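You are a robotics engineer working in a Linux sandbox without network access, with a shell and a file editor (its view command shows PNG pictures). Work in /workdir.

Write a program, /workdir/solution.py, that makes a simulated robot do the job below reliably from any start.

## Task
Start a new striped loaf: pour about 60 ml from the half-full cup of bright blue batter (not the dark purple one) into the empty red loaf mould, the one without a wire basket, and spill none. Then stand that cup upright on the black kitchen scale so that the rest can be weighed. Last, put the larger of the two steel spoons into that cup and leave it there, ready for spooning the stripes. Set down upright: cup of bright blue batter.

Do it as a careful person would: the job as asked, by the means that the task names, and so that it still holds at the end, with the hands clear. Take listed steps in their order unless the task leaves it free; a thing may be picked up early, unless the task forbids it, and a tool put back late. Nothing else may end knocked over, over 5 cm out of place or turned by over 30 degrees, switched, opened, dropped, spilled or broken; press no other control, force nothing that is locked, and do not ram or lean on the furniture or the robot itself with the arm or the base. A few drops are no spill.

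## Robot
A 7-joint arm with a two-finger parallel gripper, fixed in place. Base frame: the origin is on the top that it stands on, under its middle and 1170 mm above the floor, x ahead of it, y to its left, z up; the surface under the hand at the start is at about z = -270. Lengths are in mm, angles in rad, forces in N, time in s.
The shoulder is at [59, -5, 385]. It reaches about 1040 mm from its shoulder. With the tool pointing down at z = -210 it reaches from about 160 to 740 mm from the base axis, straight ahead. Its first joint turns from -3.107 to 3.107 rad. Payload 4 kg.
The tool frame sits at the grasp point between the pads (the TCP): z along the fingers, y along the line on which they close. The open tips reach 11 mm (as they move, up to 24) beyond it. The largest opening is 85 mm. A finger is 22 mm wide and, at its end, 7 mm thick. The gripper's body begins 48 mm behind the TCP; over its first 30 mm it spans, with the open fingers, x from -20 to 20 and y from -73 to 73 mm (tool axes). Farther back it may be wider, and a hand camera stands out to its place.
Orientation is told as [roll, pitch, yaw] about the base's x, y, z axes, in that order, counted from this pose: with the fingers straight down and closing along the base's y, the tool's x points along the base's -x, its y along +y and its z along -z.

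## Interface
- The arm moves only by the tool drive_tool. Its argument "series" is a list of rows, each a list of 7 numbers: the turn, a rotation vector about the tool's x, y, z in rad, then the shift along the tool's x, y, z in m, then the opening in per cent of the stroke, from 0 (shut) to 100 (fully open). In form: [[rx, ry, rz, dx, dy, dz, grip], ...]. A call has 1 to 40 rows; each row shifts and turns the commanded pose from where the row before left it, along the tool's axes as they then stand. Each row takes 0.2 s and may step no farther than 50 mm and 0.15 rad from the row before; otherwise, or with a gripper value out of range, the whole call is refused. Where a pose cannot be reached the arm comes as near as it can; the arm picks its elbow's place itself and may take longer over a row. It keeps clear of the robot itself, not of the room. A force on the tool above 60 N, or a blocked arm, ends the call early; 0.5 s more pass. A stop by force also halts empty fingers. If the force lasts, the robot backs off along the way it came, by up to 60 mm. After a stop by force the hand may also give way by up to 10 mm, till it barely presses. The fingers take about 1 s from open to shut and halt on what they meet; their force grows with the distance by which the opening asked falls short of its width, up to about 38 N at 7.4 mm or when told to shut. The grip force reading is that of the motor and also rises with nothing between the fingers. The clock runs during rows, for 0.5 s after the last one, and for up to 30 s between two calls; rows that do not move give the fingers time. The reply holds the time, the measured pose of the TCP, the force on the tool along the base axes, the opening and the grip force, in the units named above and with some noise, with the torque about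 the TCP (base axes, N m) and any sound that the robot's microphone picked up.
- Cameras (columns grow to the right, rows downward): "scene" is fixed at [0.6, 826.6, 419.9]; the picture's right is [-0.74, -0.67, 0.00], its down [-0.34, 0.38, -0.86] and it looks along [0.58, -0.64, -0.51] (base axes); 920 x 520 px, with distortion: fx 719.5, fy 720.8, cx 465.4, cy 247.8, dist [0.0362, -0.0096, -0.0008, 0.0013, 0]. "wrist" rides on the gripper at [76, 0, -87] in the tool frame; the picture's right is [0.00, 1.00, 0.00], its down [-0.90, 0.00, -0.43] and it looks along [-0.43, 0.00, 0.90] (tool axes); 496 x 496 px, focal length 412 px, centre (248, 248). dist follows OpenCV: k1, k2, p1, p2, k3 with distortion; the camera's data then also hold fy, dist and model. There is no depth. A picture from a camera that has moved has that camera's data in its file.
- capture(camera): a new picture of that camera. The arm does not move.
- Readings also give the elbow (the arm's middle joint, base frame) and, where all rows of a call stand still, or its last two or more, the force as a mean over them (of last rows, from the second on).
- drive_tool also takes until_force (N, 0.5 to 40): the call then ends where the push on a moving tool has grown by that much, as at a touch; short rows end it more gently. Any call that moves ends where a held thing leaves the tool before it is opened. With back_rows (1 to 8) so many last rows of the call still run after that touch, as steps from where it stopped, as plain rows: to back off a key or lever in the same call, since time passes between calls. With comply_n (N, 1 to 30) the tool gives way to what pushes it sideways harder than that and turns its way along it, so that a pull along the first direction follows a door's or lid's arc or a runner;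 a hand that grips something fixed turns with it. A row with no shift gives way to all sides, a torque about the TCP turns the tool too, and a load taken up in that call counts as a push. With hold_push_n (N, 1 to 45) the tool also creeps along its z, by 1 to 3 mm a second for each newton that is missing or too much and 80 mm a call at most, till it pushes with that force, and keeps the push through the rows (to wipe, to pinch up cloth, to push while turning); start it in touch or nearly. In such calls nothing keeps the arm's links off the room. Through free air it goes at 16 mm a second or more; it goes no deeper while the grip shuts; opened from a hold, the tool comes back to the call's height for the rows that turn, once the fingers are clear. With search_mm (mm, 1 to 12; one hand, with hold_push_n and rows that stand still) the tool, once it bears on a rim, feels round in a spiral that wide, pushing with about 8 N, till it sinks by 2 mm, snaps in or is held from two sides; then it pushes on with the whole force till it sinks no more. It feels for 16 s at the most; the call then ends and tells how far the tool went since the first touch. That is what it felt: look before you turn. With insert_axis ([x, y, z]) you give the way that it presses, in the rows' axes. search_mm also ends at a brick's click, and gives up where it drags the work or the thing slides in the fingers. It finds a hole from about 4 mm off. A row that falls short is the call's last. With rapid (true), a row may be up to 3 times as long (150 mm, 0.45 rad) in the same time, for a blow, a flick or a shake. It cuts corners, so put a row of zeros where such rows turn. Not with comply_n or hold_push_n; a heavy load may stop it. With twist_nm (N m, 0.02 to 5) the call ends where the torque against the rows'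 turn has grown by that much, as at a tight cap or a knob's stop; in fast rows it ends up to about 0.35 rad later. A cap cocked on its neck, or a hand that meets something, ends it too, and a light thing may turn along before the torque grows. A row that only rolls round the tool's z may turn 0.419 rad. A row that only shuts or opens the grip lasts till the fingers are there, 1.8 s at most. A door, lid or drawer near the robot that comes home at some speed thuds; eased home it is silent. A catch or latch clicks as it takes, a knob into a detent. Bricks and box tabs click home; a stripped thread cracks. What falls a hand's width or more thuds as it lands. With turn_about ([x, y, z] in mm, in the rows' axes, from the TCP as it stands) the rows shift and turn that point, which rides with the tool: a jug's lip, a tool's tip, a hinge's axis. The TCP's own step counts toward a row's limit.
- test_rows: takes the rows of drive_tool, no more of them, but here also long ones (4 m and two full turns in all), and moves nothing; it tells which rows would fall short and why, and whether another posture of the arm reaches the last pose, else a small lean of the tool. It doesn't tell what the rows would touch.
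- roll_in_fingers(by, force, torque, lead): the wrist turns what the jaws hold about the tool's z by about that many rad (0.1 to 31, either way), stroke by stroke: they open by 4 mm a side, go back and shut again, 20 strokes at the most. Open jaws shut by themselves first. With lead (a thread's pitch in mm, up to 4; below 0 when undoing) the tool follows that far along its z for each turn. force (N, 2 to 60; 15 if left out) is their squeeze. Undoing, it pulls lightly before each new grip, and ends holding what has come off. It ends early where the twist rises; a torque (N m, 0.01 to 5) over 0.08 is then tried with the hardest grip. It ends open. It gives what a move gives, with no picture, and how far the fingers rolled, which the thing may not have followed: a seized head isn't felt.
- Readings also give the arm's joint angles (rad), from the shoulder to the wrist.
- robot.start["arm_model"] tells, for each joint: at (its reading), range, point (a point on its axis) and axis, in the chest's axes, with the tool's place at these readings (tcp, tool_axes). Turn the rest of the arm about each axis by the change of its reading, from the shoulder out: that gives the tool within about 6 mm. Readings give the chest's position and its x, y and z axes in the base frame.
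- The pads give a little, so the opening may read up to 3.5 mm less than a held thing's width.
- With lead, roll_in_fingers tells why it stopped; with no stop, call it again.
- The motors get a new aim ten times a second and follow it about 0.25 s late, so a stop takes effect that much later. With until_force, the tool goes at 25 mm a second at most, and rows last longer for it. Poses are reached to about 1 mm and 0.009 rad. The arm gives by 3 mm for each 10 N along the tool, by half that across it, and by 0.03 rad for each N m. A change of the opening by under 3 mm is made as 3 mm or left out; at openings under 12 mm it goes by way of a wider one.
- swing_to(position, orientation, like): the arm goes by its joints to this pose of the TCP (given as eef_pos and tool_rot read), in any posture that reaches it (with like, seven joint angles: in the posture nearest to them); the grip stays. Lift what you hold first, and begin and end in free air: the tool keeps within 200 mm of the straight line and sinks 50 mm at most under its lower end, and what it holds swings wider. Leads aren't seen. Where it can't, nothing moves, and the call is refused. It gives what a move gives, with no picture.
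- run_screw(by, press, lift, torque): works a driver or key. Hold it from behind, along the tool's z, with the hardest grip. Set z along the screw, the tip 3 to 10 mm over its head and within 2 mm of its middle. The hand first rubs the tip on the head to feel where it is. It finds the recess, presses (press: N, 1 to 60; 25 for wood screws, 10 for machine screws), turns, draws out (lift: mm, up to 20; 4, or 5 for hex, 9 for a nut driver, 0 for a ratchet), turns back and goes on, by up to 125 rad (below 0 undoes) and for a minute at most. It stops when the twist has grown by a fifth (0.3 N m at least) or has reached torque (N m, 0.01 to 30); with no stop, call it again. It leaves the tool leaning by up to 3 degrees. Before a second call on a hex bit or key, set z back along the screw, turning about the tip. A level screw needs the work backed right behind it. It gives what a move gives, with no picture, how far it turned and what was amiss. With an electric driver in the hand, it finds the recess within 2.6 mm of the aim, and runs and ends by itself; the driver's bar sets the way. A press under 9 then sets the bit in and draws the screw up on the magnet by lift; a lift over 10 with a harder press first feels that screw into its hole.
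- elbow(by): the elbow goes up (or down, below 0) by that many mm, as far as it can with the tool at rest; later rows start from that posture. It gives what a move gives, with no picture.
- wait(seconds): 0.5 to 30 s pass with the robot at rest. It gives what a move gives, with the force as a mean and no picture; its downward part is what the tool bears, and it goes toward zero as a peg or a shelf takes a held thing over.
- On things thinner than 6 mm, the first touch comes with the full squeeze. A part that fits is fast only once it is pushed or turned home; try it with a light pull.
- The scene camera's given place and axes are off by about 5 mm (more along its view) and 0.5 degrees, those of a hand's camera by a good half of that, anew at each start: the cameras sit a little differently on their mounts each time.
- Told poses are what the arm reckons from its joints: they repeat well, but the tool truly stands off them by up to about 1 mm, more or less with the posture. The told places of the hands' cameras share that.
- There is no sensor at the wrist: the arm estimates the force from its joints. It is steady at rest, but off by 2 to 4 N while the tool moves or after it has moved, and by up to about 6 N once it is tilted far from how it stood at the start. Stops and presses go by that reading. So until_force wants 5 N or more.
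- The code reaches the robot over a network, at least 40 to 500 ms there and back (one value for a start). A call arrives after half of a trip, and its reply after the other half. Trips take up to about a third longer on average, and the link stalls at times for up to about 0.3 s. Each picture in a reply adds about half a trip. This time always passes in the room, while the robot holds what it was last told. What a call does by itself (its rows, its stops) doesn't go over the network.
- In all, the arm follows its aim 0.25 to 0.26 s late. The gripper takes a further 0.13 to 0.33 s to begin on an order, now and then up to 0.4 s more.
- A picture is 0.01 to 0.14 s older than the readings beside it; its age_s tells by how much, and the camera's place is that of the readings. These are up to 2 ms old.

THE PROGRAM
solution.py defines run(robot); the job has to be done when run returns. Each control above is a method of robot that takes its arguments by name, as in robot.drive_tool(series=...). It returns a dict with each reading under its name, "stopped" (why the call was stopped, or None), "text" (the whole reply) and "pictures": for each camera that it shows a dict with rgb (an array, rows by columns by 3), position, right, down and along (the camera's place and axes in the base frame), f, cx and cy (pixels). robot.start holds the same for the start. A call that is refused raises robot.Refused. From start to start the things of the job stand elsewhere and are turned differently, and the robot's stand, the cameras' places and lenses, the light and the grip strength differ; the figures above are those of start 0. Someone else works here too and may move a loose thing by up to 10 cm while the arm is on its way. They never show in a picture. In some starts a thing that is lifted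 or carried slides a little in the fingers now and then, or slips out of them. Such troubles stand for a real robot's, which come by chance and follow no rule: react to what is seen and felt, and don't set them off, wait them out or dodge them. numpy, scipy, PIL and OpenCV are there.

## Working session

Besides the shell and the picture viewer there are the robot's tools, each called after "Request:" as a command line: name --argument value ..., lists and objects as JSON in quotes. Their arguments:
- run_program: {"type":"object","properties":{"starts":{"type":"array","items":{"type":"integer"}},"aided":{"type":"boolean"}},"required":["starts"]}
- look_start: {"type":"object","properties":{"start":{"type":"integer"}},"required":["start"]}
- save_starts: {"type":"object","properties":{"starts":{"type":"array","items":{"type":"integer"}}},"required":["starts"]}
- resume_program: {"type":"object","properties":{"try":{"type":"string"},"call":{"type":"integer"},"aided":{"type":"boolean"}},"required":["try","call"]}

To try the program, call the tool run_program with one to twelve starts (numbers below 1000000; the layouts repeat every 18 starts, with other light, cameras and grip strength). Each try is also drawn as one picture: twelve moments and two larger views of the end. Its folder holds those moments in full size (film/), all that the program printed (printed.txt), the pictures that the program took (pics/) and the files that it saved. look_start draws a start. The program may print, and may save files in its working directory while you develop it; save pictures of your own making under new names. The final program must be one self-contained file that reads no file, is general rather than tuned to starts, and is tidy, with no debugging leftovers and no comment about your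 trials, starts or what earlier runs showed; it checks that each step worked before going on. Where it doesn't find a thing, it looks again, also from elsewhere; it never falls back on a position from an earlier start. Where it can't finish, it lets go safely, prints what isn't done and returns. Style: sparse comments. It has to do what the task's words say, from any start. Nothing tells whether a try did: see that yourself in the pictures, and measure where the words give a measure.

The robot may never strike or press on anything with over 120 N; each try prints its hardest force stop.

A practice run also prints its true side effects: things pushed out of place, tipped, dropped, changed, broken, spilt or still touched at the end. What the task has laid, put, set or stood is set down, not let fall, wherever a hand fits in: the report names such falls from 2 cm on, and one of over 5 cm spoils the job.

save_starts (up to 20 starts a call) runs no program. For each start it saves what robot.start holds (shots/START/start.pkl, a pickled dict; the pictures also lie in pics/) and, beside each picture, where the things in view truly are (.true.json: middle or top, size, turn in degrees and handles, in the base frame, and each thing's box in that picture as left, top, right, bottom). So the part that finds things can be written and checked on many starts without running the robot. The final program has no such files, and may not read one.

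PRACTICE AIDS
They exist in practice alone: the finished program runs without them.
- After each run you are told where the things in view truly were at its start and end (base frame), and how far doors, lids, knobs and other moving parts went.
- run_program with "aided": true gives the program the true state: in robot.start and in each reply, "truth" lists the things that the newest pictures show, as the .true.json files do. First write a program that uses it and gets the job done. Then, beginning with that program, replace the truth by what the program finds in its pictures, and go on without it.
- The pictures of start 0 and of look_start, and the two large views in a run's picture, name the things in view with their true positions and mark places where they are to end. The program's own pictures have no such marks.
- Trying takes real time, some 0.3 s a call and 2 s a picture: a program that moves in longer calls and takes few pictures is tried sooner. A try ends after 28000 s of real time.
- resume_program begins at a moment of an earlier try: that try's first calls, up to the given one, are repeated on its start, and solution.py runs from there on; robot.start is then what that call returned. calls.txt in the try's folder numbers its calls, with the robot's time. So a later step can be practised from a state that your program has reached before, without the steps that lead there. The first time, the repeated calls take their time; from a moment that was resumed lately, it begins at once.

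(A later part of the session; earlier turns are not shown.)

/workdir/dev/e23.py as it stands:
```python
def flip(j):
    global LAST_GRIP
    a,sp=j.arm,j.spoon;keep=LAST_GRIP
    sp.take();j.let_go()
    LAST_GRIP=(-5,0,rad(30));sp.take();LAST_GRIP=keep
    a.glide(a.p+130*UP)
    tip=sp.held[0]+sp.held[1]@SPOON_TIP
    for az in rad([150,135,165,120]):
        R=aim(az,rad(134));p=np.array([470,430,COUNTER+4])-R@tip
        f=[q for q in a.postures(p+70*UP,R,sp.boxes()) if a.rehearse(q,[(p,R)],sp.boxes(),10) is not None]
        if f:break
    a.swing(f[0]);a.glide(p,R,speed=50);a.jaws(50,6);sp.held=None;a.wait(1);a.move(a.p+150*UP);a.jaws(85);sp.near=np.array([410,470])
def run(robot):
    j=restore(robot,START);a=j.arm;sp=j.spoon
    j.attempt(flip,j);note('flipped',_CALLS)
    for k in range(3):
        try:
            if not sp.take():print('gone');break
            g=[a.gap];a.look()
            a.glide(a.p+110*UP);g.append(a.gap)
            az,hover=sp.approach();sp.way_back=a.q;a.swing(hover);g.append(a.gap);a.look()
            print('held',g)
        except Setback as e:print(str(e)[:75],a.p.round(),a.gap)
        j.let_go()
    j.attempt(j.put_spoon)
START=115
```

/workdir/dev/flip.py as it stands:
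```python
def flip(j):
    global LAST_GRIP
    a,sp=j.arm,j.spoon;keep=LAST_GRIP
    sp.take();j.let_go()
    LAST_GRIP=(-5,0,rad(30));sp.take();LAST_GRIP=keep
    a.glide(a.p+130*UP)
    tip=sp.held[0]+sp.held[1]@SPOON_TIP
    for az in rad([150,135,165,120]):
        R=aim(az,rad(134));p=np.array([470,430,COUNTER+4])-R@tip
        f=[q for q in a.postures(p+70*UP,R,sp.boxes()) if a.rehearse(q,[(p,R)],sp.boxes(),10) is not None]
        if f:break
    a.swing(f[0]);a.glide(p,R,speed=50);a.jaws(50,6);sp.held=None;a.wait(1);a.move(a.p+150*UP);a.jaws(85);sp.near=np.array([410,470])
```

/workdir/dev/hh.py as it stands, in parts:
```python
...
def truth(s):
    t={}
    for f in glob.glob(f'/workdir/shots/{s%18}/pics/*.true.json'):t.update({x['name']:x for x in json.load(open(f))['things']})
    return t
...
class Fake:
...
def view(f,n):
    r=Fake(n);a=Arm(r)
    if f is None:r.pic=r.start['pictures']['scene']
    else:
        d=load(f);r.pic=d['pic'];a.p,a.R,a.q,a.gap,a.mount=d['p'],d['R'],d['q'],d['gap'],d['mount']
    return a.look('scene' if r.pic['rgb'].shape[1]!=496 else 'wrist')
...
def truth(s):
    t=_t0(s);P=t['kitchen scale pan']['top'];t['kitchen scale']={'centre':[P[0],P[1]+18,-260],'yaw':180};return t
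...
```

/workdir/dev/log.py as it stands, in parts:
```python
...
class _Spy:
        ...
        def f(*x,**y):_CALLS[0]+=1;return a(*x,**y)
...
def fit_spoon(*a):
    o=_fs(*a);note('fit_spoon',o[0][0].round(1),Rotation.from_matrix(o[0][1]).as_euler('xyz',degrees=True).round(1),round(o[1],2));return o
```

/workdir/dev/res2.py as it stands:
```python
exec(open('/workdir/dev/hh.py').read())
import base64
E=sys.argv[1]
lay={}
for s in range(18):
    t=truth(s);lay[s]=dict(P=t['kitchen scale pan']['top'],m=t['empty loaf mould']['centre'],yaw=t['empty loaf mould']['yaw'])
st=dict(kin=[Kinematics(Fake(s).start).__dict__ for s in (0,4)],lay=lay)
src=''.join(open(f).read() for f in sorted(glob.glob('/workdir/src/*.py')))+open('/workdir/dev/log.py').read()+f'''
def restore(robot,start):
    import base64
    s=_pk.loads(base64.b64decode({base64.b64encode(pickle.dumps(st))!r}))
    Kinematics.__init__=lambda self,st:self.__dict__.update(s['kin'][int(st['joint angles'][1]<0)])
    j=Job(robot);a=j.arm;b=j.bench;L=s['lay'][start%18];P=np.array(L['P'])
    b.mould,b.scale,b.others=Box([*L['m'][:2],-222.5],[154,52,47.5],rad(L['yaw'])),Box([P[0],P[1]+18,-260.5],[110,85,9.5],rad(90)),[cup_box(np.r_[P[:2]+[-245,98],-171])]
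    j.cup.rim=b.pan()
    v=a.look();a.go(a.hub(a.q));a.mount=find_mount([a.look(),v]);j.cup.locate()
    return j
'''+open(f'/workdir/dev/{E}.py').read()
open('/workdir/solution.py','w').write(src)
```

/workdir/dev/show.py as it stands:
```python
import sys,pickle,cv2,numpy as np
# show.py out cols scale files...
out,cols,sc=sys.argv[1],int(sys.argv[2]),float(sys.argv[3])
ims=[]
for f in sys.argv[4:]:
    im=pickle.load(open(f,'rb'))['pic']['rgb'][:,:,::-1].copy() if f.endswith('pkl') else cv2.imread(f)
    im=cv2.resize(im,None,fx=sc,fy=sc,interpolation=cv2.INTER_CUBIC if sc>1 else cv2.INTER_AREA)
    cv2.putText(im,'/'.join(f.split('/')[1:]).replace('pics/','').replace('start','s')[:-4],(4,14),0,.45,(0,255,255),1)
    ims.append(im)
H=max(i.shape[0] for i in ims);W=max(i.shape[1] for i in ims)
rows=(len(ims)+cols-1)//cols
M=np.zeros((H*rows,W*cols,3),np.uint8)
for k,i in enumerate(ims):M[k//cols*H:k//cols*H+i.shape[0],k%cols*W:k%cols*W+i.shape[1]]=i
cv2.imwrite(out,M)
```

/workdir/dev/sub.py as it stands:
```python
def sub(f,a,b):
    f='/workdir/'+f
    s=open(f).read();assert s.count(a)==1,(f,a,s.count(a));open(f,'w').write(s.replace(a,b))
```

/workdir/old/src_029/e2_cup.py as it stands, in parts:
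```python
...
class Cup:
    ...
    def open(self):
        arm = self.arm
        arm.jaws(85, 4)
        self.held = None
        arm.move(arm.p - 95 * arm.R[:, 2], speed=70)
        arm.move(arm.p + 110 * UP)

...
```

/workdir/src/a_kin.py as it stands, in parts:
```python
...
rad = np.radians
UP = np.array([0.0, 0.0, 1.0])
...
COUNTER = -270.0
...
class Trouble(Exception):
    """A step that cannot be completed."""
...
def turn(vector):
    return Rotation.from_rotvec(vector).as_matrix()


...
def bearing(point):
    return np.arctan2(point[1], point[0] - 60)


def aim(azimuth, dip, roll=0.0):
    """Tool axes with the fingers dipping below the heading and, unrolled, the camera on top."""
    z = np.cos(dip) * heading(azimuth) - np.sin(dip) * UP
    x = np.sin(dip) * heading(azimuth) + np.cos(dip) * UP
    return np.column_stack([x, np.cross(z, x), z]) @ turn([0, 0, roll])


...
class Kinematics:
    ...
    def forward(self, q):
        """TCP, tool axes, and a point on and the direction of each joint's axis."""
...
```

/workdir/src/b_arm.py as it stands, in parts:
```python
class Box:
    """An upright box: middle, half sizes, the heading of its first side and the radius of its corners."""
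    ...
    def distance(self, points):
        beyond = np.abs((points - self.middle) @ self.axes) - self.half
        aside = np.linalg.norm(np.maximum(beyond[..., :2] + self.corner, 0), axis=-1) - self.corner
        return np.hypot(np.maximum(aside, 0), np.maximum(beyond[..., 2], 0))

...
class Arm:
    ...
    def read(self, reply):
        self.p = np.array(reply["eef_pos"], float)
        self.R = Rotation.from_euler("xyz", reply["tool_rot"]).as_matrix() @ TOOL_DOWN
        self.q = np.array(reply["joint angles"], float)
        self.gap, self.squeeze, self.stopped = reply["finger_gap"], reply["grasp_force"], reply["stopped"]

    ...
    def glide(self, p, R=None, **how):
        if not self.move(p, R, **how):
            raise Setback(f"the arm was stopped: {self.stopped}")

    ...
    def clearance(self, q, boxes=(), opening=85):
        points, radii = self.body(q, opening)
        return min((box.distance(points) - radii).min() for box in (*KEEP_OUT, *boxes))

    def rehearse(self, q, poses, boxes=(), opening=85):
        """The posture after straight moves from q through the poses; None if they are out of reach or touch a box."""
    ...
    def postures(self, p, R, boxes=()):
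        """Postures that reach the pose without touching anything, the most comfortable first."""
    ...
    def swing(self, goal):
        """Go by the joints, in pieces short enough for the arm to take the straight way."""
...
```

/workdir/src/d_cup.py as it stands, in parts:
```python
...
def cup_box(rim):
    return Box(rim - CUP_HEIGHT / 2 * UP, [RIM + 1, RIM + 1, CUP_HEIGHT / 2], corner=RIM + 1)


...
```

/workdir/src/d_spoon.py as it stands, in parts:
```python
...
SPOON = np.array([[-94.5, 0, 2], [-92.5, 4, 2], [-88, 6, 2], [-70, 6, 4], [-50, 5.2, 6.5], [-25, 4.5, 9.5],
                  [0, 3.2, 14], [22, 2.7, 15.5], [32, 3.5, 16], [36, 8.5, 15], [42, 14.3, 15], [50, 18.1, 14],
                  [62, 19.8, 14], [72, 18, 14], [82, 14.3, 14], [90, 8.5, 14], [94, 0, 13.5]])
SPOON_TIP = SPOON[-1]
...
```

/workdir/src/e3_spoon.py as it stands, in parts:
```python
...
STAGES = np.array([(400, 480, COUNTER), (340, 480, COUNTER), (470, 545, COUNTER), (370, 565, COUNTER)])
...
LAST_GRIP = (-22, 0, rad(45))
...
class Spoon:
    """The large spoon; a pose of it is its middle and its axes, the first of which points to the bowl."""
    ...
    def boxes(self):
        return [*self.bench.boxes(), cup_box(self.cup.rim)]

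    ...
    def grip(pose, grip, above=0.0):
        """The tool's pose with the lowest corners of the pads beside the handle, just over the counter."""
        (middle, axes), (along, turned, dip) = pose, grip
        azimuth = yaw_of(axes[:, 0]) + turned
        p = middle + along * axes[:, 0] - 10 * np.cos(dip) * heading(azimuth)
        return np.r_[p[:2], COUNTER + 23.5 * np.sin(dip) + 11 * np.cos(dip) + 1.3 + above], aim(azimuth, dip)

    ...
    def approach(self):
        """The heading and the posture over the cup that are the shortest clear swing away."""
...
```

```bash
cd /workdir; D=runs/033_start115; sed -n '/flipped/,$p' $D/moves.txt | grep "^#" | cut -c1-120; python3 dev/show.py /tmp/m.png 6 0.5 $(ls $D/*_w.pkl | grep -v "locate\|restore" | tail -14)
```

```text
# flipped [81]
# 10_take.locate_w
# find_spoon [476. 420.] 2.64 0.24
# 11_take.locate_w
# find_spoon [462. 416.] 2.41 0.45
# fit_spoon [ 466.1  410.2 -270. ] [ -1.7   0.1 141.5] 0.49
# 12_take.fetch_w
# fit_spoon [ 470.6  417.7 -269.7] [-12.8   0.5 145.5] 0.29
# 13_take.locate_w
# find_spoon [460. 432.] 2.6 0.34
# fit_spoon [ 466.4  432.6 -269.3] [-22.    0.1 149.5] 0.35
# 14_take.locate_w
# find_spoon [462. 416.] 2.41 0.45
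# fit_spoon [ 469.1  412.3 -269.3] [-22.1   0.5 140.5] 0.55
# 15_take.fetch_w
# fit_spoon [ 476.3  411.1 -269.2] [  8.6  -0.2 143.6] 0.4
# 16_take.locate_w
# find_spoon [400. 478.] 0.56 0.61
# fit_spoon [ 399.4  475.8 -270. ] [-0.2 -0.  31.3] 0.51
# 17_take.fetch_w
# fit_spoon [ 402.  475. -270.] [-3.   0.  31.5] 0.73
# 18_run_w
# 19_run_w
# 20_take.locate_w
# find_spoon [396. 482.] 0.96 0.65
# fit_spoon [ 393.   479.7 -269.5] [17.3 -0.4 57.5] 0.46
# 21_take.fetch_w
# fit_spoon [ 399.   479.  -269.5] [-1.9 -0.  54.4] 0.68
# 22_run_w
# 23_run_w
# 24_on_pan.locate_w
# find_cup [ 369.73  184.54 -171.  ] 0.12
# find_cup [ 365.53  185.28 -152.  ] 0.65
# find_scale (array([ 372. ,  200. , -260.5]), np.float64(91.5)) 0.56
# 25_take.locate_w
# find_spoon [394. 478.] 0.96 0.67
# fit_spoon [ 390.2  475.5 -269.6] [17.2 -0.3 56.8] 0.48
# 26_take.fetch_w
# fit_spoon [ 395.5  474.5 -269.6] [ 1.4  0.  54.7] 0.6
# 27_put_in_cup.check_w
# fit_spoon [ 399.2  480.1 -262.2] [ 1.9 -0.8 54.9] 0.62
# 28_put_in_cup.check_w
# fit_spoon [371.2 182.9 -24.5] [ -5.2  62.9 147.4] 0.57
# 29_attempt.put_spoon_w
# handle_score 0.52
```

View /tmp/m.png

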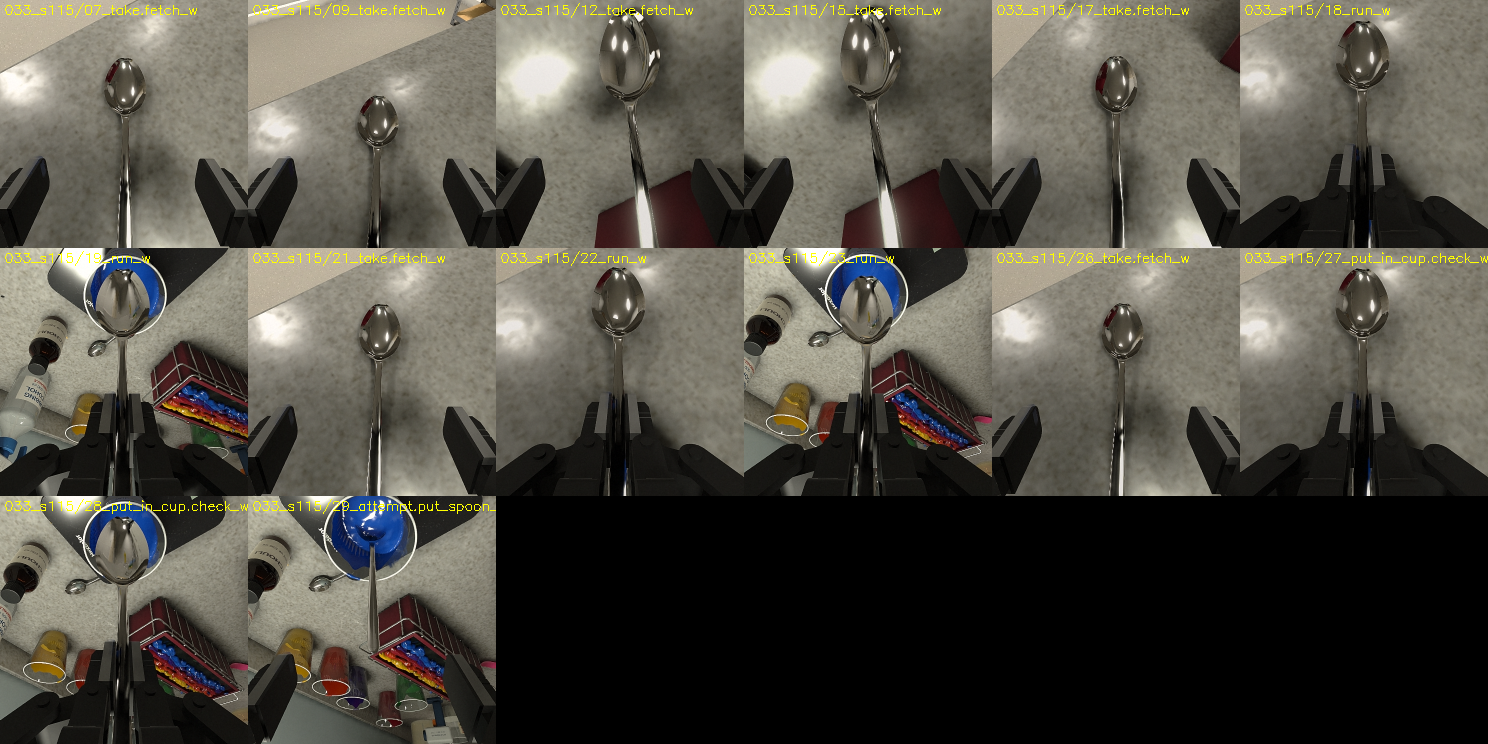

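```bash
cd /workdir; cat > /tmp/t.py <<'EOF'
exec(open('/workdir/dev/hh.py').read())
a=Arm(Fake(0));lying=(np.array([0,0,COUNTER]),np.eye(3));p,R=Spoon.grip(lying,(-5,0,rad(28)));tip=R.T@(lying[0]+SPOON_TIP-p)
for dip in (145,152,160):
  for az in (120,135,150,165,180):
    R=aim(rad(az),rad(dip));p=np.array([470,430,COUNTER+4])-R@tip
    print(dip,az,[q for q in a.postures(p+70*UP,R) if a.rehearse(q,[(p,R)],(),10) is not None][:1])
EOF
python3 /tmp/t.py
```

```text
145 120 []
145 135 []
145 150 [array([1.37, 1.71, 0.09, 0.81, 0.88, 1.2 , 0.67])]
145 165 [array([1.4 , 1.6 , 0.09, 1.21, 1.22, 0.95, 0.42])]
145 180 [array([1.4 , 1.56, 0.08, 1.51, 1.7 , 0.87, 0.07])]
152 120 []
152 135 []
152 150 []
152 165 [array([1.46, 1.7 , 0.08, 1.09, 1.21, 1.09, 0.4 ])]
152 180 [array([1.47, 1.66, 0.08, 1.43, 1.64, 1.  , 0.05])]
160 120 []
160 135 []
160 150 []
160 165 [array([1.51, 1.84, 0.08, 0.9 , 1.2 , 1.26, 0.43])]
160 180 [array([1.53, 1.78, 0.08, 1.3 , 1.57, 1.15, 0.07])]
```

```bash
cd /workdir; sed -i 's/rad(\[150,135,165,120\])/rad([180,165])/; s/rad(134)/rad(158)/; s/a.jaws(50,6);sp.held=None;a.wait(1);a.move(a.p+150\*UP)/a.jaws(50,6);sp.held=None;a.wait(1);a.move(a.p+150*UP)/; s/\[470,430,COUNTER+4\]/[490,460,COUNTER+4]/; s/a.glide(a.p+130\*UP)/a.glide(a.p+170*UP)/' dev/flip.py; cat dev/flip.py > /tmp/x; sed -n '/^def run/,$p' dev/e23.py >> /tmp/x; cp /tmp/x dev/e23.py; python3 dev/res2.py e23
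```

```text
(no output)
```

Request:
resume_program --try "runs/030_start115" --call 75

```text
start 115: the program crashed; ended at 2286 s after 1065 calls; force stops 13, the hardest at 70 N; side effects: none; picture: runs/034_start115/film.png
truly, at the start (base frame, mm): cup of blue batter middle [371.0, 372.0, -220.0], turned -91.0 degrees; empty loaf mould middle [688.0, 372.0, -222.0], turned -5.0 degrees; kitchen scale pan top [370.0, 182.0, -251.0], turned 180.0 degrees; spoon middle [454.0, 527.0, -261.0], turned -118.0 degrees; kitchen scale tare button middle [315.0, 286.0, -251.0], slid to -0.0 (shut 0.0, open 2.0); empty mixing cup middle [125.0, 280.0, -220.0], turned 180.0 degrees; kitchen scale middle [370.0, 200.0, -260.0], turned 180.0 degrees; swirl stick middle [225.0, 220.0, -267.0], turned -89.0 degrees
truly, at the end (base frame, mm): cup of blue batter middle [366.0, 187.0, -201.0], turned -127.0 degrees; empty loaf mould middle [688.0, 372.0, -222.0], turned -5.0 degrees; kitchen scale pan top [370.0, 182.0, -251.0], turned 180.0 degrees; spoon middle [178.0, 421.0, -261.0], turned 120.0 degrees; empty mixing cup middle [125.0, 280.0, -220.0], turned 180.0 degrees; kitchen scale tare button middle [315.0, 286.0, -251.0], slid to -0.0 (shut 0.0, open 2.0); swirl stick middle [225.0, 215.0, -267.0], turned -87.0 degrees; sponge middle [-40.0, 295.0, -254.0]; soap trimming middle [-81.0, 447.0, -266.0], turned -155.0 degrees; kitchen scale middle [370.0, 200.0, -260.0], turned 180.0 degrees; soap trimming middle [-124.0, 477.0, -264.0], turned -108.0 degrees; microwave door middle [-34.0, 142.0, -129.0], turned to 0.0 degrees (shut 0.0, open 100.0); soap trimming middle [-167.0, 449.0, -266.0], turned -61.0 degrees; soap trimming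 middle [-212.0, 482.0, -265.0], turned -14.0 degrees
truly, parts that move: kitchen scale tare button slides from 0 (shut) to 2 (open) mm: -0 at the start, -0 to -0 on the way, -0 at the end; microwave door turns from 0 (shut) to 100 (open) degrees: 0 at the start, 0 to 0 on the way, 0 at the end
the stop); the commanded pose is now the measured one.
Trying again: the arm was stopped: the force on the tool passed its limit at 69 N (the readings are from after the stop); the commanded pose is now the measured one.
Trying again: the arm was stopped: the force on the tool passed its limit at 70 N (the readings are from after the stop); the commanded pose is now the measured one.
Trying again: the arm was stopped: the force on the tool passed its limit at 70 N (the readings are from after the stop); the commanded pose is now the measured one.
Trying again: the arm was stopped: the force on the tool passed its limit at 70 N (the readings are from after the stop); the commanded pose is now the measured one.
Trying again: the arm was stopped: the force on the tool passed its limit at 68 N (the readings are from after the stop); the commanded pose is now the measured one.
Trying again: the arm was stopped: the force on the tool passed its limit at 60 N (the readings are from after the stop); the commanded pose is now the measured one.
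Trying again: the arm was stopped: stopped in row 7: the held thing left the tool; the commanded pose is now the measured one.
Trying again: the arm was stopped: the force on the tool passed its limit at 60 N (the readings are from after the stop); the commanded pose is now the measured one.
Trying again: the arm was stopped: the force on the tool passed its limit at 68 N (the readings are from after the stop); the commanded pose is now the measured one.
Trying again: the arm was stopped: the force on the tool passed its limit at 69 N (the readings are from after the stop); the commanded pose is now the measured one.
Trying again: the arm was stopped: the force on the tool passed its limit at 65 N (the readings are from after the stop); the commanded pose is now the measured one.
Trying again: the arm was stopped: the force on the tool passed its limit at 70 N (the readings are from after the stop); the commanded pose is now the measured one.
Traceback (most recent call last):
  File "solution.py", line 1298, in run
    j.attempt(flip,j);note('flipped',_CALLS)
    ~~~~~~~~~^^^^^^^^
  File "solution.py", line 1160, in attempt
    raise Trouble("it went wrong too often")
<run_path>.Trouble: it went wrong too often
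```

```bash
cd /workdir; D=runs/034_start115; grep -B2 "passed its limit" $D/moves.txt | cut -c1-130 | head -8; python3 dev/show.py /tmp/m.png 10 0.3 $(ls $D/*fetch_w.pkl | sort -t/ -k3 -n | head -50)
```

```text
277.5 attempt.flip [392.1 469.2 -69.3] q[ 1.    1.58  0.06  1.93 -0.01 -1.42 -0.08] F[1.6, 0.7, -1.2] gap 7.6 33.6  
280.7 attempt.flip [ 199.7  434.5 -240.3] q[ 1.16  1.64  0.07  1.69  0.53 -0.58 -0.01] F[1.1, 1.4, 0.3] gap 7.6 33.5  
282.8 attempt.flip [ 193.   413.8 -244.4] q[ 1.22  1.59  0.04  1.61  0.75 -0.22  0.05] F[2.2, -0.1, 0.0] gap 7.6 33.3 the force on
--
462.1 attempt.flip [391.9 469.3 -69.6] q[ 1.01  1.59  0.06  1.93 -0.02 -1.42 -0.08] F[0.5, 1.8, -0.9] gap 7.6 33.6  
465.4 attempt.flip [ 197.9  433.6 -240.6] q[ 1.16  1.64  0.07  1.69  0.54 -0.58 -0.01] F[1.8, 1.0, -0.1] gap 7.6 33.6  
467.5 attempt.flip [ 191.4  408.3 -244.3] q[ 1.23  1.59  0.06  1.61  0.76 -0.21  0.07] F[1.4, -0.5, 1.3] gap 7.6 34.3 the force on
--
```

View /tmp/m.png

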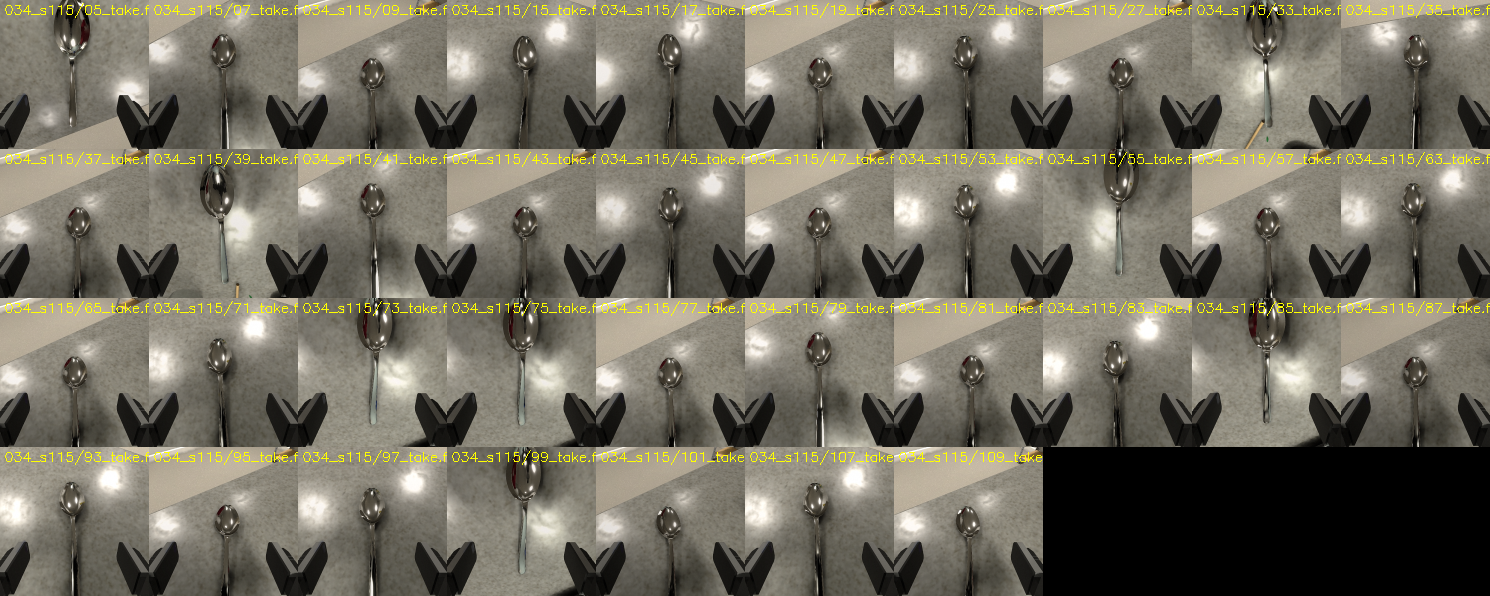

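```bash
cd /workdir
cat > /tmp/t.py <<'EOF'
exec(open('/workdir/dev/hh.py').read())
class B:pass
for s in (0,1,7,4,13):
  a=Arm(Fake(s));P=np.array(truth(s)['kitchen scale pan']['top']);t=truth(s)['empty loaf mould']
  b=B();b.arm=a;bx=[Box([*t['centre'][:2],-222.5],[154,52,47.5],rad(t['yaw'])),Box([P[0],P[1]+18,-260.5],[110,85,9.5],rad(90)),cup_box(np.r_[P[:2]+[-245,98],-171])];b.boxes=lambda:bx
  c=B();c.rim=P+[0,5,99];sp=Spoon(b,c)
  for st in STAGES:
    lying=(st,turn(bearing(st)*UP));p,R=Spoon.grip(lying,LAST_GRIP);f=a.postures(p+118*UP,R)
    if not f:print(s,st,'none');continue
    out=[]
    for pitch in (-12,0,12):
        a.q=f[0];sp.held=R.T@(lying[0]-p),R.T@lying[1]@turn([0,rad(pitch),0])
        try:az,h=sp.approach()
        except Setback:out.append('X');continue
        d=np.array([[x.distance((lambda T:T[0]+(sp.held[0]+SPOON@sp.held[1].T)@T[1].T)(a.kin.forward(q))).min() for x in sp.boxes()] for q in np.linspace(a.q,h,30)]).min(0)
        out.append(f'{np.degrees(az-bearing(c.rim)):.0f} {d.round()}')
    print(s,P[:2],st[:2],out)
EOF
python3 /tmp/t.py
python3 - <<'EOF'
exec(open('/workdir/dev/sub.py').read())
sub('/workdir/dev/flip.py','a.glide(a.p+170*UP)','a.glide(a.p+330*UP)')
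sub('/workdir/dev/flip.py','p+70*UP','p+230*UP')
sub('/workdir/dev/flip.py','    a.swing(f[0]);','    if min(a.kin.forward(q)[0][2] for q in np.linspace(a.q,f[0],20))<-130:raise Trouble("low")\n    a.swing(f[0]);')
EOF
cat dev/flip.py > /tmp/x; sed -n '/^def run/,$p' dev/e23.py | sed 's/j.attempt(flip,j)/flip(j)/' >> /tmp/x; cp /tmp/x dev/e23.py; python3 dev/res2.py e23
```

```text
0 [420. 182.] [400. 480.] ['115 [183.  90. 138.  37.]', '115 [189.  92. 112.  39.]', '115 [187. 107. 141.  41.]']
0 [420. 182.] [340. 480.] ['115 [190.  88. 104.  38.]', '115 [199.  93.  90.  40.]', '115 [194. 107. 123.  42.]']
0 [420. 182.] [470. 545.] ['115 [150.  96. 161.  38.]', '115 [163.  97. 154.  38.]', '100 [157. 111. 175.  41.]']
0 [420. 182.] [370. 565.] ['115 [180.  97. 146.  38.]', '115 [189.  97. 131.  39.]', '115 [178. 110. 156.  41.]']
1 [370. 232.] [400. 480.] ['100 [136.  85. 181.  32.]', '115 [130.  86. 107.  38.]', '100 [126. 104. 135.  41.]']
1 [370. 232.] [340. 480.] ['100 [184.  83. 136.  32.]', '115 [186.  88.  83.  38.]', '100 [183. 103. 113.  41.]']
1 [370. 232.] [470. 545.] ['55 [ 43.  76. 204.  34.]', '115 [115.  92. 149.  37.]', '100 [115. 107. 169.  40.]']
1 [370. 232.] [370. 565.] ['70 [117.  84. 196.  34.]', '115 [206.  92. 124.  38.]', '100 [206. 107. 150.  41.]']
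7 [370. 182.] [400. 480.] ['115 [150.  72.  90.  36.]', '115 [148.  92. 131.  38.]', '100 [146. 106. 155.  41.]']
7 [370. 182.] [340. 480.] ['100 [160.  90. 158.  34.]', '115 [199.  91. 111.  39.]', '100 [197. 106. 138.  41.]']
7 [370. 182.] [470. 545.] ['115 [127.  76. 133.  35.]', '115 [129.  95. 164.  37.]', '100 [131. 108. 181.  40.]']
7 [370. 182.] [370. 565.] ['115 [216.  77. 107.  36.]', '115 [199.  96. 145.  38.]', '100 [191. 110. 168.  41.]']
4 [420. 182.] [400. 480.] ['115 [208.  79.  98.  38.]', '100 [199.  97. 125.  40.]', '85 [179. 113. 163.  43.]']
4 [420. 182.] [340. 480.] ['115 [208.  81.  62.  38.]', '100 [199.  95.  94.  41.]', '85 [188. 112. 130.  43.]']
4 [420. 182.] [470. 545.] ['115 [175.  91. 150.  38.]', '100 [167. 105. 169.  40.]', '85 [136. 116. 190.  43.]']
4 [420. 182.] [370. 565.] ['115 [208.  89. 122.  38.]', '100 [194. 105. 147.  41.]', '85 [164. 117. 178.  44.]']
13 [420. 182.] [400. 480.] ['115 [224.  79.  98.  38.]', '100 [216.  97. 125.  40.]', '85 [199. 113. 163.  43.]']
13 [420. 182.] [340. 480.] ['115 [227.  81.  62.  38.]', '100 [217.  95.  94.  41.]', '85 [204. 112. 130.  43.]']
13 [420. 182.] [470. 545.] ['115 [199.  91. 149.  38.]', '100 [197. 105. 169.  40.]', '85 [163. 116. 190.  43.]']
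13 [420. 182.] [370. 565.] ['115 [225.  89. 122.  38.]', '100 [211. 105. 147.  41.]', '85 [190. 117. 178.  44.]']Traceback (most recent call last):
  File "<stdin>", line 2, in <module>
  File "<string>", line 3, in sub
FileNotFoundError: [Errno 2] No such file or directory: '/workdir//workdir/dev/flip.py'
```

Request:
resume_program --try "runs/030_start115" --call 75

```text
start 115: the program crashed; ended at 385 s after 125 calls; force stops 1, the hardest at 67 N; side effects: dessert spoon is still touched; picture: runs/035_start115/film.png
truly, at the start (base frame, mm): cup of blue batter middle [371.0, 372.0, -220.0], turned -91.0 degrees; empty loaf mould middle [688.0, 372.0, -222.0], turned -5.0 degrees; kitchen scale pan top [370.0, 182.0, -251.0], turned 180.0 degrees; spoon middle [454.0, 527.0, -261.0], turned -118.0 degrees; kitchen scale tare button middle [315.0, 286.0, -251.0], slid to -0.0 (shut 0.0, open 2.0); empty mixing cup middle [125.0, 280.0, -220.0], turned 180.0 degrees; kitchen scale middle [370.0, 200.0, -260.0], turned 180.0 degrees; swirl stick middle [225.0, 220.0, -267.0], turned -89.0 degrees
truly, at the end (base frame, mm): cup of blue batter middle [366.0, 187.0, -201.0], turned -127.0 degrees; empty loaf mould middle [688.0, 372.0, -222.0], turned -5.0 degrees; kitchen scale pan top [370.0, 182.0, -251.0], turned 180.0 degrees; spoon middle [185.0, 426.0, -255.0], turned 119.0 degrees; empty mixing cup middle [125.0, 280.0, -220.0], turned 180.0 degrees; kitchen scale tare button middle [315.0, 286.0, -251.0], slid to -0.0 (shut 0.0, open 2.0); swirl stick middle [225.0, 220.0, -267.0], turned -89.0 degrees; sponge middle [-40.0, 295.0, -254.0]; soap trimming middle [-81.0, 447.0, -266.0], turned -155.0 degrees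; kitchen scale middle [370.0, 200.0, -260.0], turned 180.0 degrees; soap trimming middle [-124.0, 477.0, -264.0], turned -108.0 degrees; soap trimming middle [-167.0, 449.0, -266.0], turned -61.0 degrees; microwave door middle [-34.0, 142.0, -129.0], turned to 0.0 degrees (shut 0.0, open 100.0); soap trimming middle [-212.0, 482.0, -265.0], turned -14.0 degrees; teaspoon middle [435.0, 79.0, -263.0], turned -100.0 degrees; wiping cloth middle [-231.0, 279.0, -264.0], its own corners [[-176.0, 405.0, -267.0], [-189.0, 407.0, -261.0], [-168.0, 167.0, -261.0], [-164.0, 164.0, -266.0]], 53% lying open
truly, parts that move: kitchen scale tare button slides from 0 (shut) to 2 (open) mm: -0 at the start, -0 to -0 on the way, -0 at the end; microwave door turns from 0 (shut) to 100 (open) degrees: 0 at the start, 0 to 0 on the way, 0 at the end
Traceback (most recent call last):
  File "solution.py", line 1298, in run
    flip(j);note('flipped',_CALLS)
    ~~~~^^^
  File "solution.py", line 1295, in flip
    a.swing(f[0]);a.glide(p,R,speed=50);a.jaws(50,6);sp.held=None;a.wait(1);a.move(a.p+150*UP);a.jaws(85);sp.near=np.array([410,470])
    ~~~~~~~^^^^^^
  File "solution.py", line 277, in swing
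    raise Setback(f"the arm was stopped: {self.stopped}")
<run_path>.Setback: the arm was stopped: the force on the tool passed its limit at 67 N (the readings are from after the stop); the commanded pose is now the measured one
```

```bash
cd /workdir; python3 - <<'EOF'
exec(open('/workdir/dev/sub.py').read())
sub('dev/flip.py','a.glide(a.p+170*UP)','a.glide(a.p+330*UP)')
sub('dev/flip.py','p+70*UP','p+230*UP')
sub('dev/flip.py','    a.swing(f[0]);','    if min(a.kin.forward(q)[0][2] for q in np.linspace(a.q,f[0],20))<-130:raise Trouble("low")\n    a.swing(f[0]);')
EOF
cat dev/flip.py > /tmp/x; sed -n '/^def run/,$p' dev/e23.py >> /tmp/x; cp /tmp/x dev/e23.py; python3 dev/res2.py e23; cat dev/flip.py
cat > /tmp/t.py <<'EOF'
exec(open('/workdir/dev/hh.py').read())
a=Arm(Fake(0));lying=(STAGES[0],turn(bearing(STAGES[0])*UP));p,R=Spoon.grip(lying,(-5,0,rad(30)));tip=R.T@(lying[0]+lying[1]@SPOON_TIP-p)
q0=a.rehearse(a.postures(p+135*UP,R)[0],[(p+338*UP,R)]);print(q0)
R=aim(rad(180),rad(158));p=np.array([490,460,COUNTER+4])-R@tip
f=[q for q in a.postures(p+230*UP,R) if a.rehearse(q,[(p,R)],(),10) is not None];print(f[:1])
print([a.kin.forward(q)[0][2].round() for q in np.linspace(q0,f[0],10)],[a.clearance(q).round() for q in np.linspace(q0,f[0],10)])
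EOF
python3 /tmp/t.py
```

```text
def flip(j):
    global LAST_GRIP
    a,sp=j.arm,j.spoon;keep=LAST_GRIP
    sp.take();j.let_go()
    LAST_GRIP=(-5,0,rad(30));sp.take();LAST_GRIP=keep
    a.glide(a.p+330*UP)
    tip=sp.held[0]+sp.held[1]@SPOON_TIP
    for az in rad([180,165]):
        R=aim(az,rad(158));p=np.array([490,460,COUNTER+4])-R@tip
        f=[q for q in a.postures(p+230*UP,R,sp.boxes()) if a.rehearse(q,[(p,R)],sp.boxes(),10) is not None]
        if f:break
    if min(a.kin.forward(q)[0][2] for q in np.linspace(a.q,f[0],20))<-130:raise Trouble("low")
    a.swing(f[0]);a.glide(p,R,speed=50);a.jaws(50,6);sp.held=None;a.wait(1);a.move(a.p+150*UP);a.jaws(85);sp.near=np.array([410,470])
None
[array([1.48, 1.37, 0.09, 1.6 , 1.6 , 1.09, 0.18])]Traceback (most recent call last):
  File "/tmp/t.py", line 6, in <module>
    print([a.kin.forward(q)[0][2].round() for q in np.linspace(q0,f[0],10)],[a.clearance(q).round() for q in np.linspace(q0,f[0],10)])
                                                   ~~~~~~~~~~~^^^^^^^^^^^^
    delta = np.subtract(stop, start, dtype=type(dt))
TypeError: unsupported operand type(s) for -: 'float' and 'NoneType'
```

```bash
cd /workdir; python3 - <<'EOF'
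exec(open('/workdir/dev/sub.py').read())
sub('dev/flip.py','a.glide(a.p+330*UP)','a.glide(a.p+150*UP);a.swing(np.r_[1.45,1.3,a.q[2],1.4,a.q[4:]])')
EOF
cat dev/flip.py > /tmp/x; sed -n '/^def run/,$p' dev/e23.py >> /tmp/x; cp /tmp/x dev/e23.py; python3 dev/res2.py e23
sed -i 's/q0=a.rehearse(a.postures(p+135\*UP,R)\[0\],\[(p+338\*UP,R)\]);print(q0)/q0=np.array([1.45,1.3,.06,1.4,0,-1.42,-.08])/' /tmp/t.py; python3 /tmp/t.py | sed 's/np.float64//g'
```

```text
[array([1.48, 1.37, 0.09, 1.6 , 1.6 , 1.09, 0.18])]
[(302.0), (196.0), (90.0), (-4.0), (-75.0), (-114.0), (-118.0), (-89.0), (-33.0), (43.0)] [(93.0), (96.0), (98.0), (101.0), (103.0), (106.0), (108.0), (111.0), (113.0), (116.0)]
```

Request:
resume_program --try "runs/030_start115" --call 75

```text
start 115: the program ran to its end; ended at 612 s after 240 calls; force stops 0; side effects: none; picture: runs/036_start115/film.png
truly, at the start (base frame, mm): cup of blue batter middle [371.0, 372.0, -220.0], turned -91.0 degrees; empty loaf mould middle [688.0, 372.0, -222.0], turned -5.0 degrees; kitchen scale pan top [370.0, 182.0, -251.0], turned 180.0 degrees; spoon middle [454.0, 527.0, -261.0], turned -118.0 degrees; kitchen scale tare button middle [315.0, 286.0, -251.0], slid to -0.0 (shut 0.0, open 2.0); empty mixing cup middle [125.0, 280.0, -220.0], turned 180.0 degrees; kitchen scale middle [370.0, 200.0, -260.0], turned 180.0 degrees; swirl stick middle [225.0, 220.0, -267.0], turned -89.0 degrees
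truly, at the end (base frame, mm): cup of blue batter middle [367.0, 187.0, -201.0], turned -127.0 degrees; empty loaf mould middle [688.0, 372.0, -222.0], turned -5.0 degrees; kitchen scale pan top [370.0, 182.0, -251.0], turned 180.0 degrees; spoon middle [392.0, 170.0, -161.0], turned 146.0 degrees; lid middle [340.0, 20.0, -161.0], turned 170.0 degrees; kitchen scale middle [370.0, 200.0, -260.0], turned 180.0 degrees; kitchen scale tare button middle [315.0, 286.0, -251.0], slid to -0.0 (shut 0.0, open 2.0); bottle of patchouli oil middle [340.0, 20.0, -213.0], turned 170.0 degrees; teaspoon middle [435.0, 79.0, -263.0], turned -100.0 degrees; swirl stick middle [225.0, 220.0, -267.0], turned -89.0 degrees; empty mixing cup middle [125.0, 280.0, -220.0], turned 180.0 degrees; alcohol spray middle [378.0, -135.0, -158.0], turned 150.0 degrees; wire basket middle [702.0, 135.0, -213.0], turned -169.0 degrees; rainbow soap loaf middle [700.0, 134.0, -218.0]; loaf mould middle [700.0, 135.0, -217.0], turned -169.0 degrees; cup of yellow batter middle [520.0, -125.0, -220.0], turned -175.0 degrees
truly, parts that move: kitchen scale tare button slides from 0 (shut) to 2 (open) mm: -0 at the start, -0 to -0 on the way, -0 at the end; microwave door turns from 0 (shut) to 100 (open) degrees: 0 at the start, 0 to 0 on the way, 0 at the end; alcohol spray trigger turns from 0 (shut) to 20 (open) degrees: -0 at the start, -0 to -0 on the way, -0 at the end
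held [9.9, 9.9, 9.9]
held [9.2, 9.2, 9.2]
held [9.2, 9.2, 9.2]
Trying again: the spoon has slid in the fingers.
```

```bash
cd /workdir; D=runs/036_start115; sed -n '/flipped/,$p' $D/moves.txt | grep "^#" | cut -c3-120 | tr '\n' ';'; python3 dev/show.py /tmp/m.png 6 0.5 $(ls $D/*_w.pkl | grep -v "locate\|restore" | tail -18)
```

```text
flipped [83];10_take.locate_w;find_spoon [382. 466.] -0.02 0.57;fit_spoon [ 379.   467.6 -269.5] [17.9 -0.5  2. ] 0.47;11_take.fetch_w;fit_spoon [ 375.7  464.8 -269.5] [ 0.9  0.  -0.5] 0.46;12_run_w;13_run_w;14_take.locate_w;find_spoon [400. 488.] 0.96 0.49;fit_spoon [ 400.   485.7 -269.9] [-9.7  0.2 57.1] 0.42;15_take.fetch_w;fit_spoon [ 400.4  487.7 -269.7] [11.5  0.1 55.7] 0.5;16_run_w;17_run_w;18_take.locate_w;find_spoon [394. 478.] 0.98 0.48;fit_spoon [ 396.1  477.4 -269.9] [-8.3  0.1 57.5] 0.44;19_take.fetch_w;fit_spoon [ 399.2  477.9 -269.9] [-1.9 -0.1 54. ] 0.48;20_run_w;21_run_w;22_on_pan.locate_w;find_cup [ 373.79  183.96 -171.  ] 0.13;find_cup [ 365.15  185.46 -152.  ] 0.64;find_scale (array([ 372. ,  200. , -260.5]), np.float64(91.5)) 0.55;23_take.locate_w;find_spoon [392. 474.] 0.98 0.49;fit_spoon [ 392.1  470.5 -269.9] [-9.9  0.1 57.2] 0.45;24_take.fetch_w;fit_spoon [ 393.1  472.5 -269.7] [ 8.6  0.1 55.6] 0.47;25_put_in_cup.check_w;fit_spoon [ 399.3  478.7 -266.8] [-3.5 12.7 54.7] 0.33;26_on_pan.locate_w;find_cup [ 369.23  184.99 -171.  ] 0.14;find_cup [ 364.99  185.69 -152.  ] 0.65;find_scale (array([ 370. ,  200. , -260.5]), np.float64(91.5)) 0.55;27_take.locate_w;find_spoon [394. 478.] 0.98 0.47;fit_spoon [ 396.6  478.5 -269.9] [-9.8  0.1 57.5] 0.43;28_take.fetch_w;fit_spoon [ 397.1  480.6 -269.6] [12.3  0.2 56. ] 0.47;29_put_in_cup.check_w;fit_spoon [ 397.2  476.3 -263.2] [ 3.9  5.3 57.2] 0.38;30_put_in_cup.check_w;fit_spoon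 [371.2 188.2 -29. ] [ -3.7  63.1 148.4] 0.62;31_attempt.put_spoon_w;handle_score 0.49;
```

View /tmp/m.png

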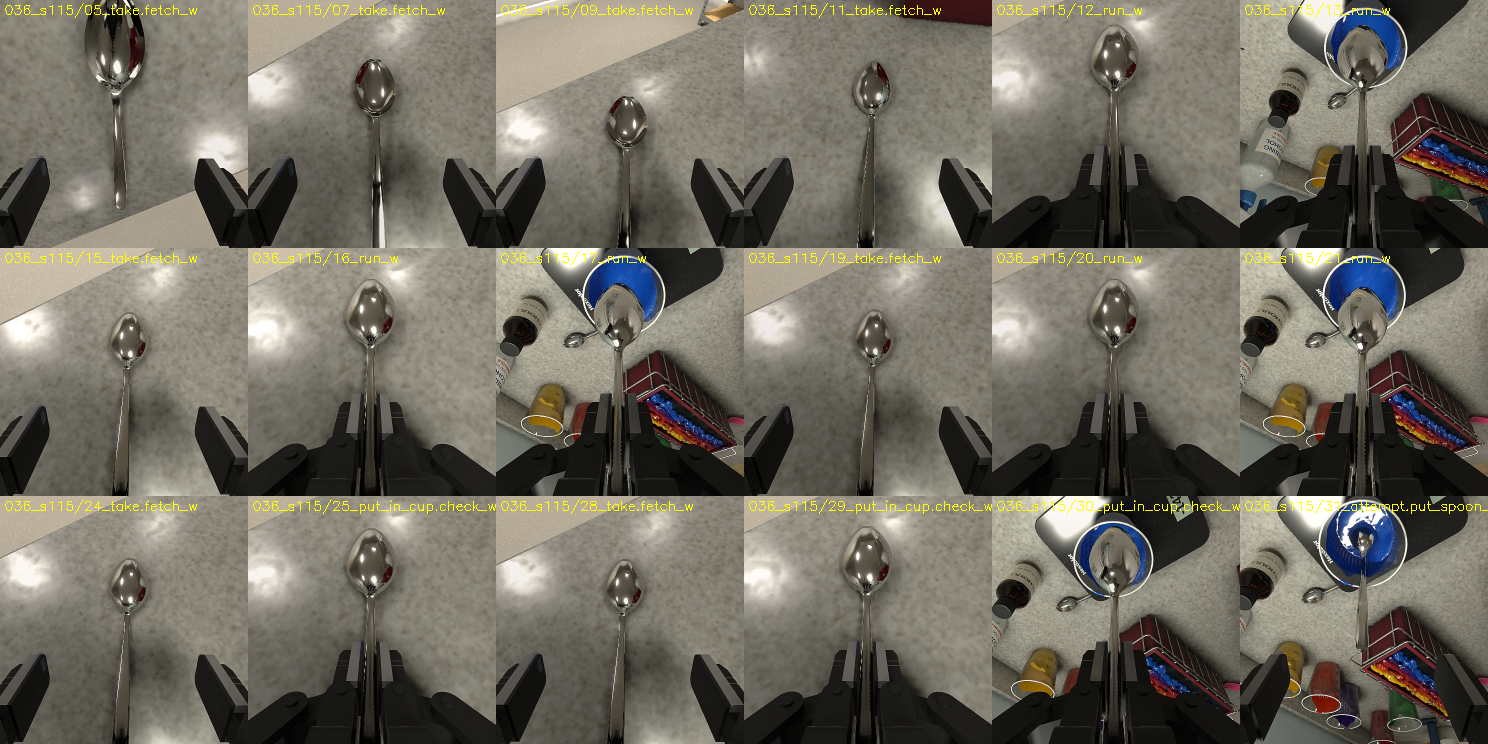

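```bash
cd /workdir; cat > /tmp/t.py <<'EOF'
exec(open('/workdir/dev/hh.py').read())
pv=np.array([-22,0,10.])
def over(pose,pitch=0):
    axes=pose[1]@turn([0,pitch,0])*[1,-1,-1];return pose[0]+(pose[1]-axes)@pv,axes
lying=(np.array([0,0,COUNTER]),np.eye(3));p,R=Spoon.grip(lying,LAST_GRIP);held=R.T@(lying[0]-p),R.T@lying[1]
fs=[f for n in (12,13,16,17,20,21,25,29,30) for f in glob.glob(f'runs/036_start115/{n}_*')]+[f for n in (18,19,22,23,27,28) for f in glob.glob(f'runs/033_start115/{n}_*')]+glob.glob('runs/032*/0[67]_*')+[f for n in (21,23,26,28) for f in glob.glob(f'runs/031_start111/{n}_*')]
for f in fs:
    v=view(f,0);p0=(v.p+v.R@held[0],v.R@held[1]);out=[]
    for pose,reach in ((p0,[8,.5,0,.21,.25,.05]),(over(p0),[8,.5,0,.21,.25,.05])):
        (a,A),g=fit_spoon(v,pose,pv,np.array(reach));tip=p0[1].T@(a+A@SPOON_TIP-p0[0])
        out.append(f'{g:.2f} tip {tip.round(0)}')
    print(f[5:8],f.split('/')[2][:2],' | '.join(out))
EOF
python3 /tmp/t.py
```

```text
036 12 0.45 tip [94.  2.  9.] | 0.49 tip [99.  1.  4.]
036 13 0.67 tip [98.  1.  5.] | 0.66 tip [99.  1.  6.]
036 16 0.42 tip [ 95.  -2. -13.] | 0.47 tip [99. -0. -1.]
036 17 0.61 tip [89.  0.  4.] | 0.60 tip [93. -0.  1.]
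036 20 0.40 tip [98. -1. -6.] | 0.46 tip [98.  1. -1.]
036 21 0.52 tip [86.  1.  3.] | 0.63 tip [91. -0. -1.]
036 25 0.39 tip [ 98.  -0. -13.] | 0.42 tip [ 99.  -2. -12.]
036 29 0.39 tip [96. -3. -5.] | 0.45 tip [98. -2. -9.]
036 30 0.64 tip [91.  0.  7.] | 0.62 tip [95.  0.  6.]
033 18 0.64 tip [94. -0. 15.] | 0.53 tip [96.  0. 15.]
033 19 0.68 tip [93. -1. 17.] | 0.61 tip [96. -1. 15.]
033 22 0.60 tip [95.  0. 15.] | 0.56 tip [97.  0. 14.]
033 23 0.64 tip [89.  1. 15.] | 0.53 tip [92.  2. 13.]
033 27 0.63 tip [94. -0. 16.] | 0.55 tip [95. -0. 15.]
033 28 0.62 tip [92.  0. 18.] | 0.59 tip [95.  0. 16.]
032 07 0.61 tip [93.  3. 14.] | 0.60 tip [97.  3. 12.]
032 06 0.68 tip [94.  3. 13.] | 0.53 tip [100.  -0.   5.]
031 21 0.67 tip [92. -1. 14.] | 0.60 tip [97. -2.  9.]
031 23 0.73 tip [87.  0. 40.] | 0.56 tip [96.  7. 30.]
031 26 0.64 tip [92.  2. 13.] | 0.51 tip [93.  3. 11.]
031 28 0.70 tip [88.  1. 40.] | 0.52 tip [97.  7. 29.]
```

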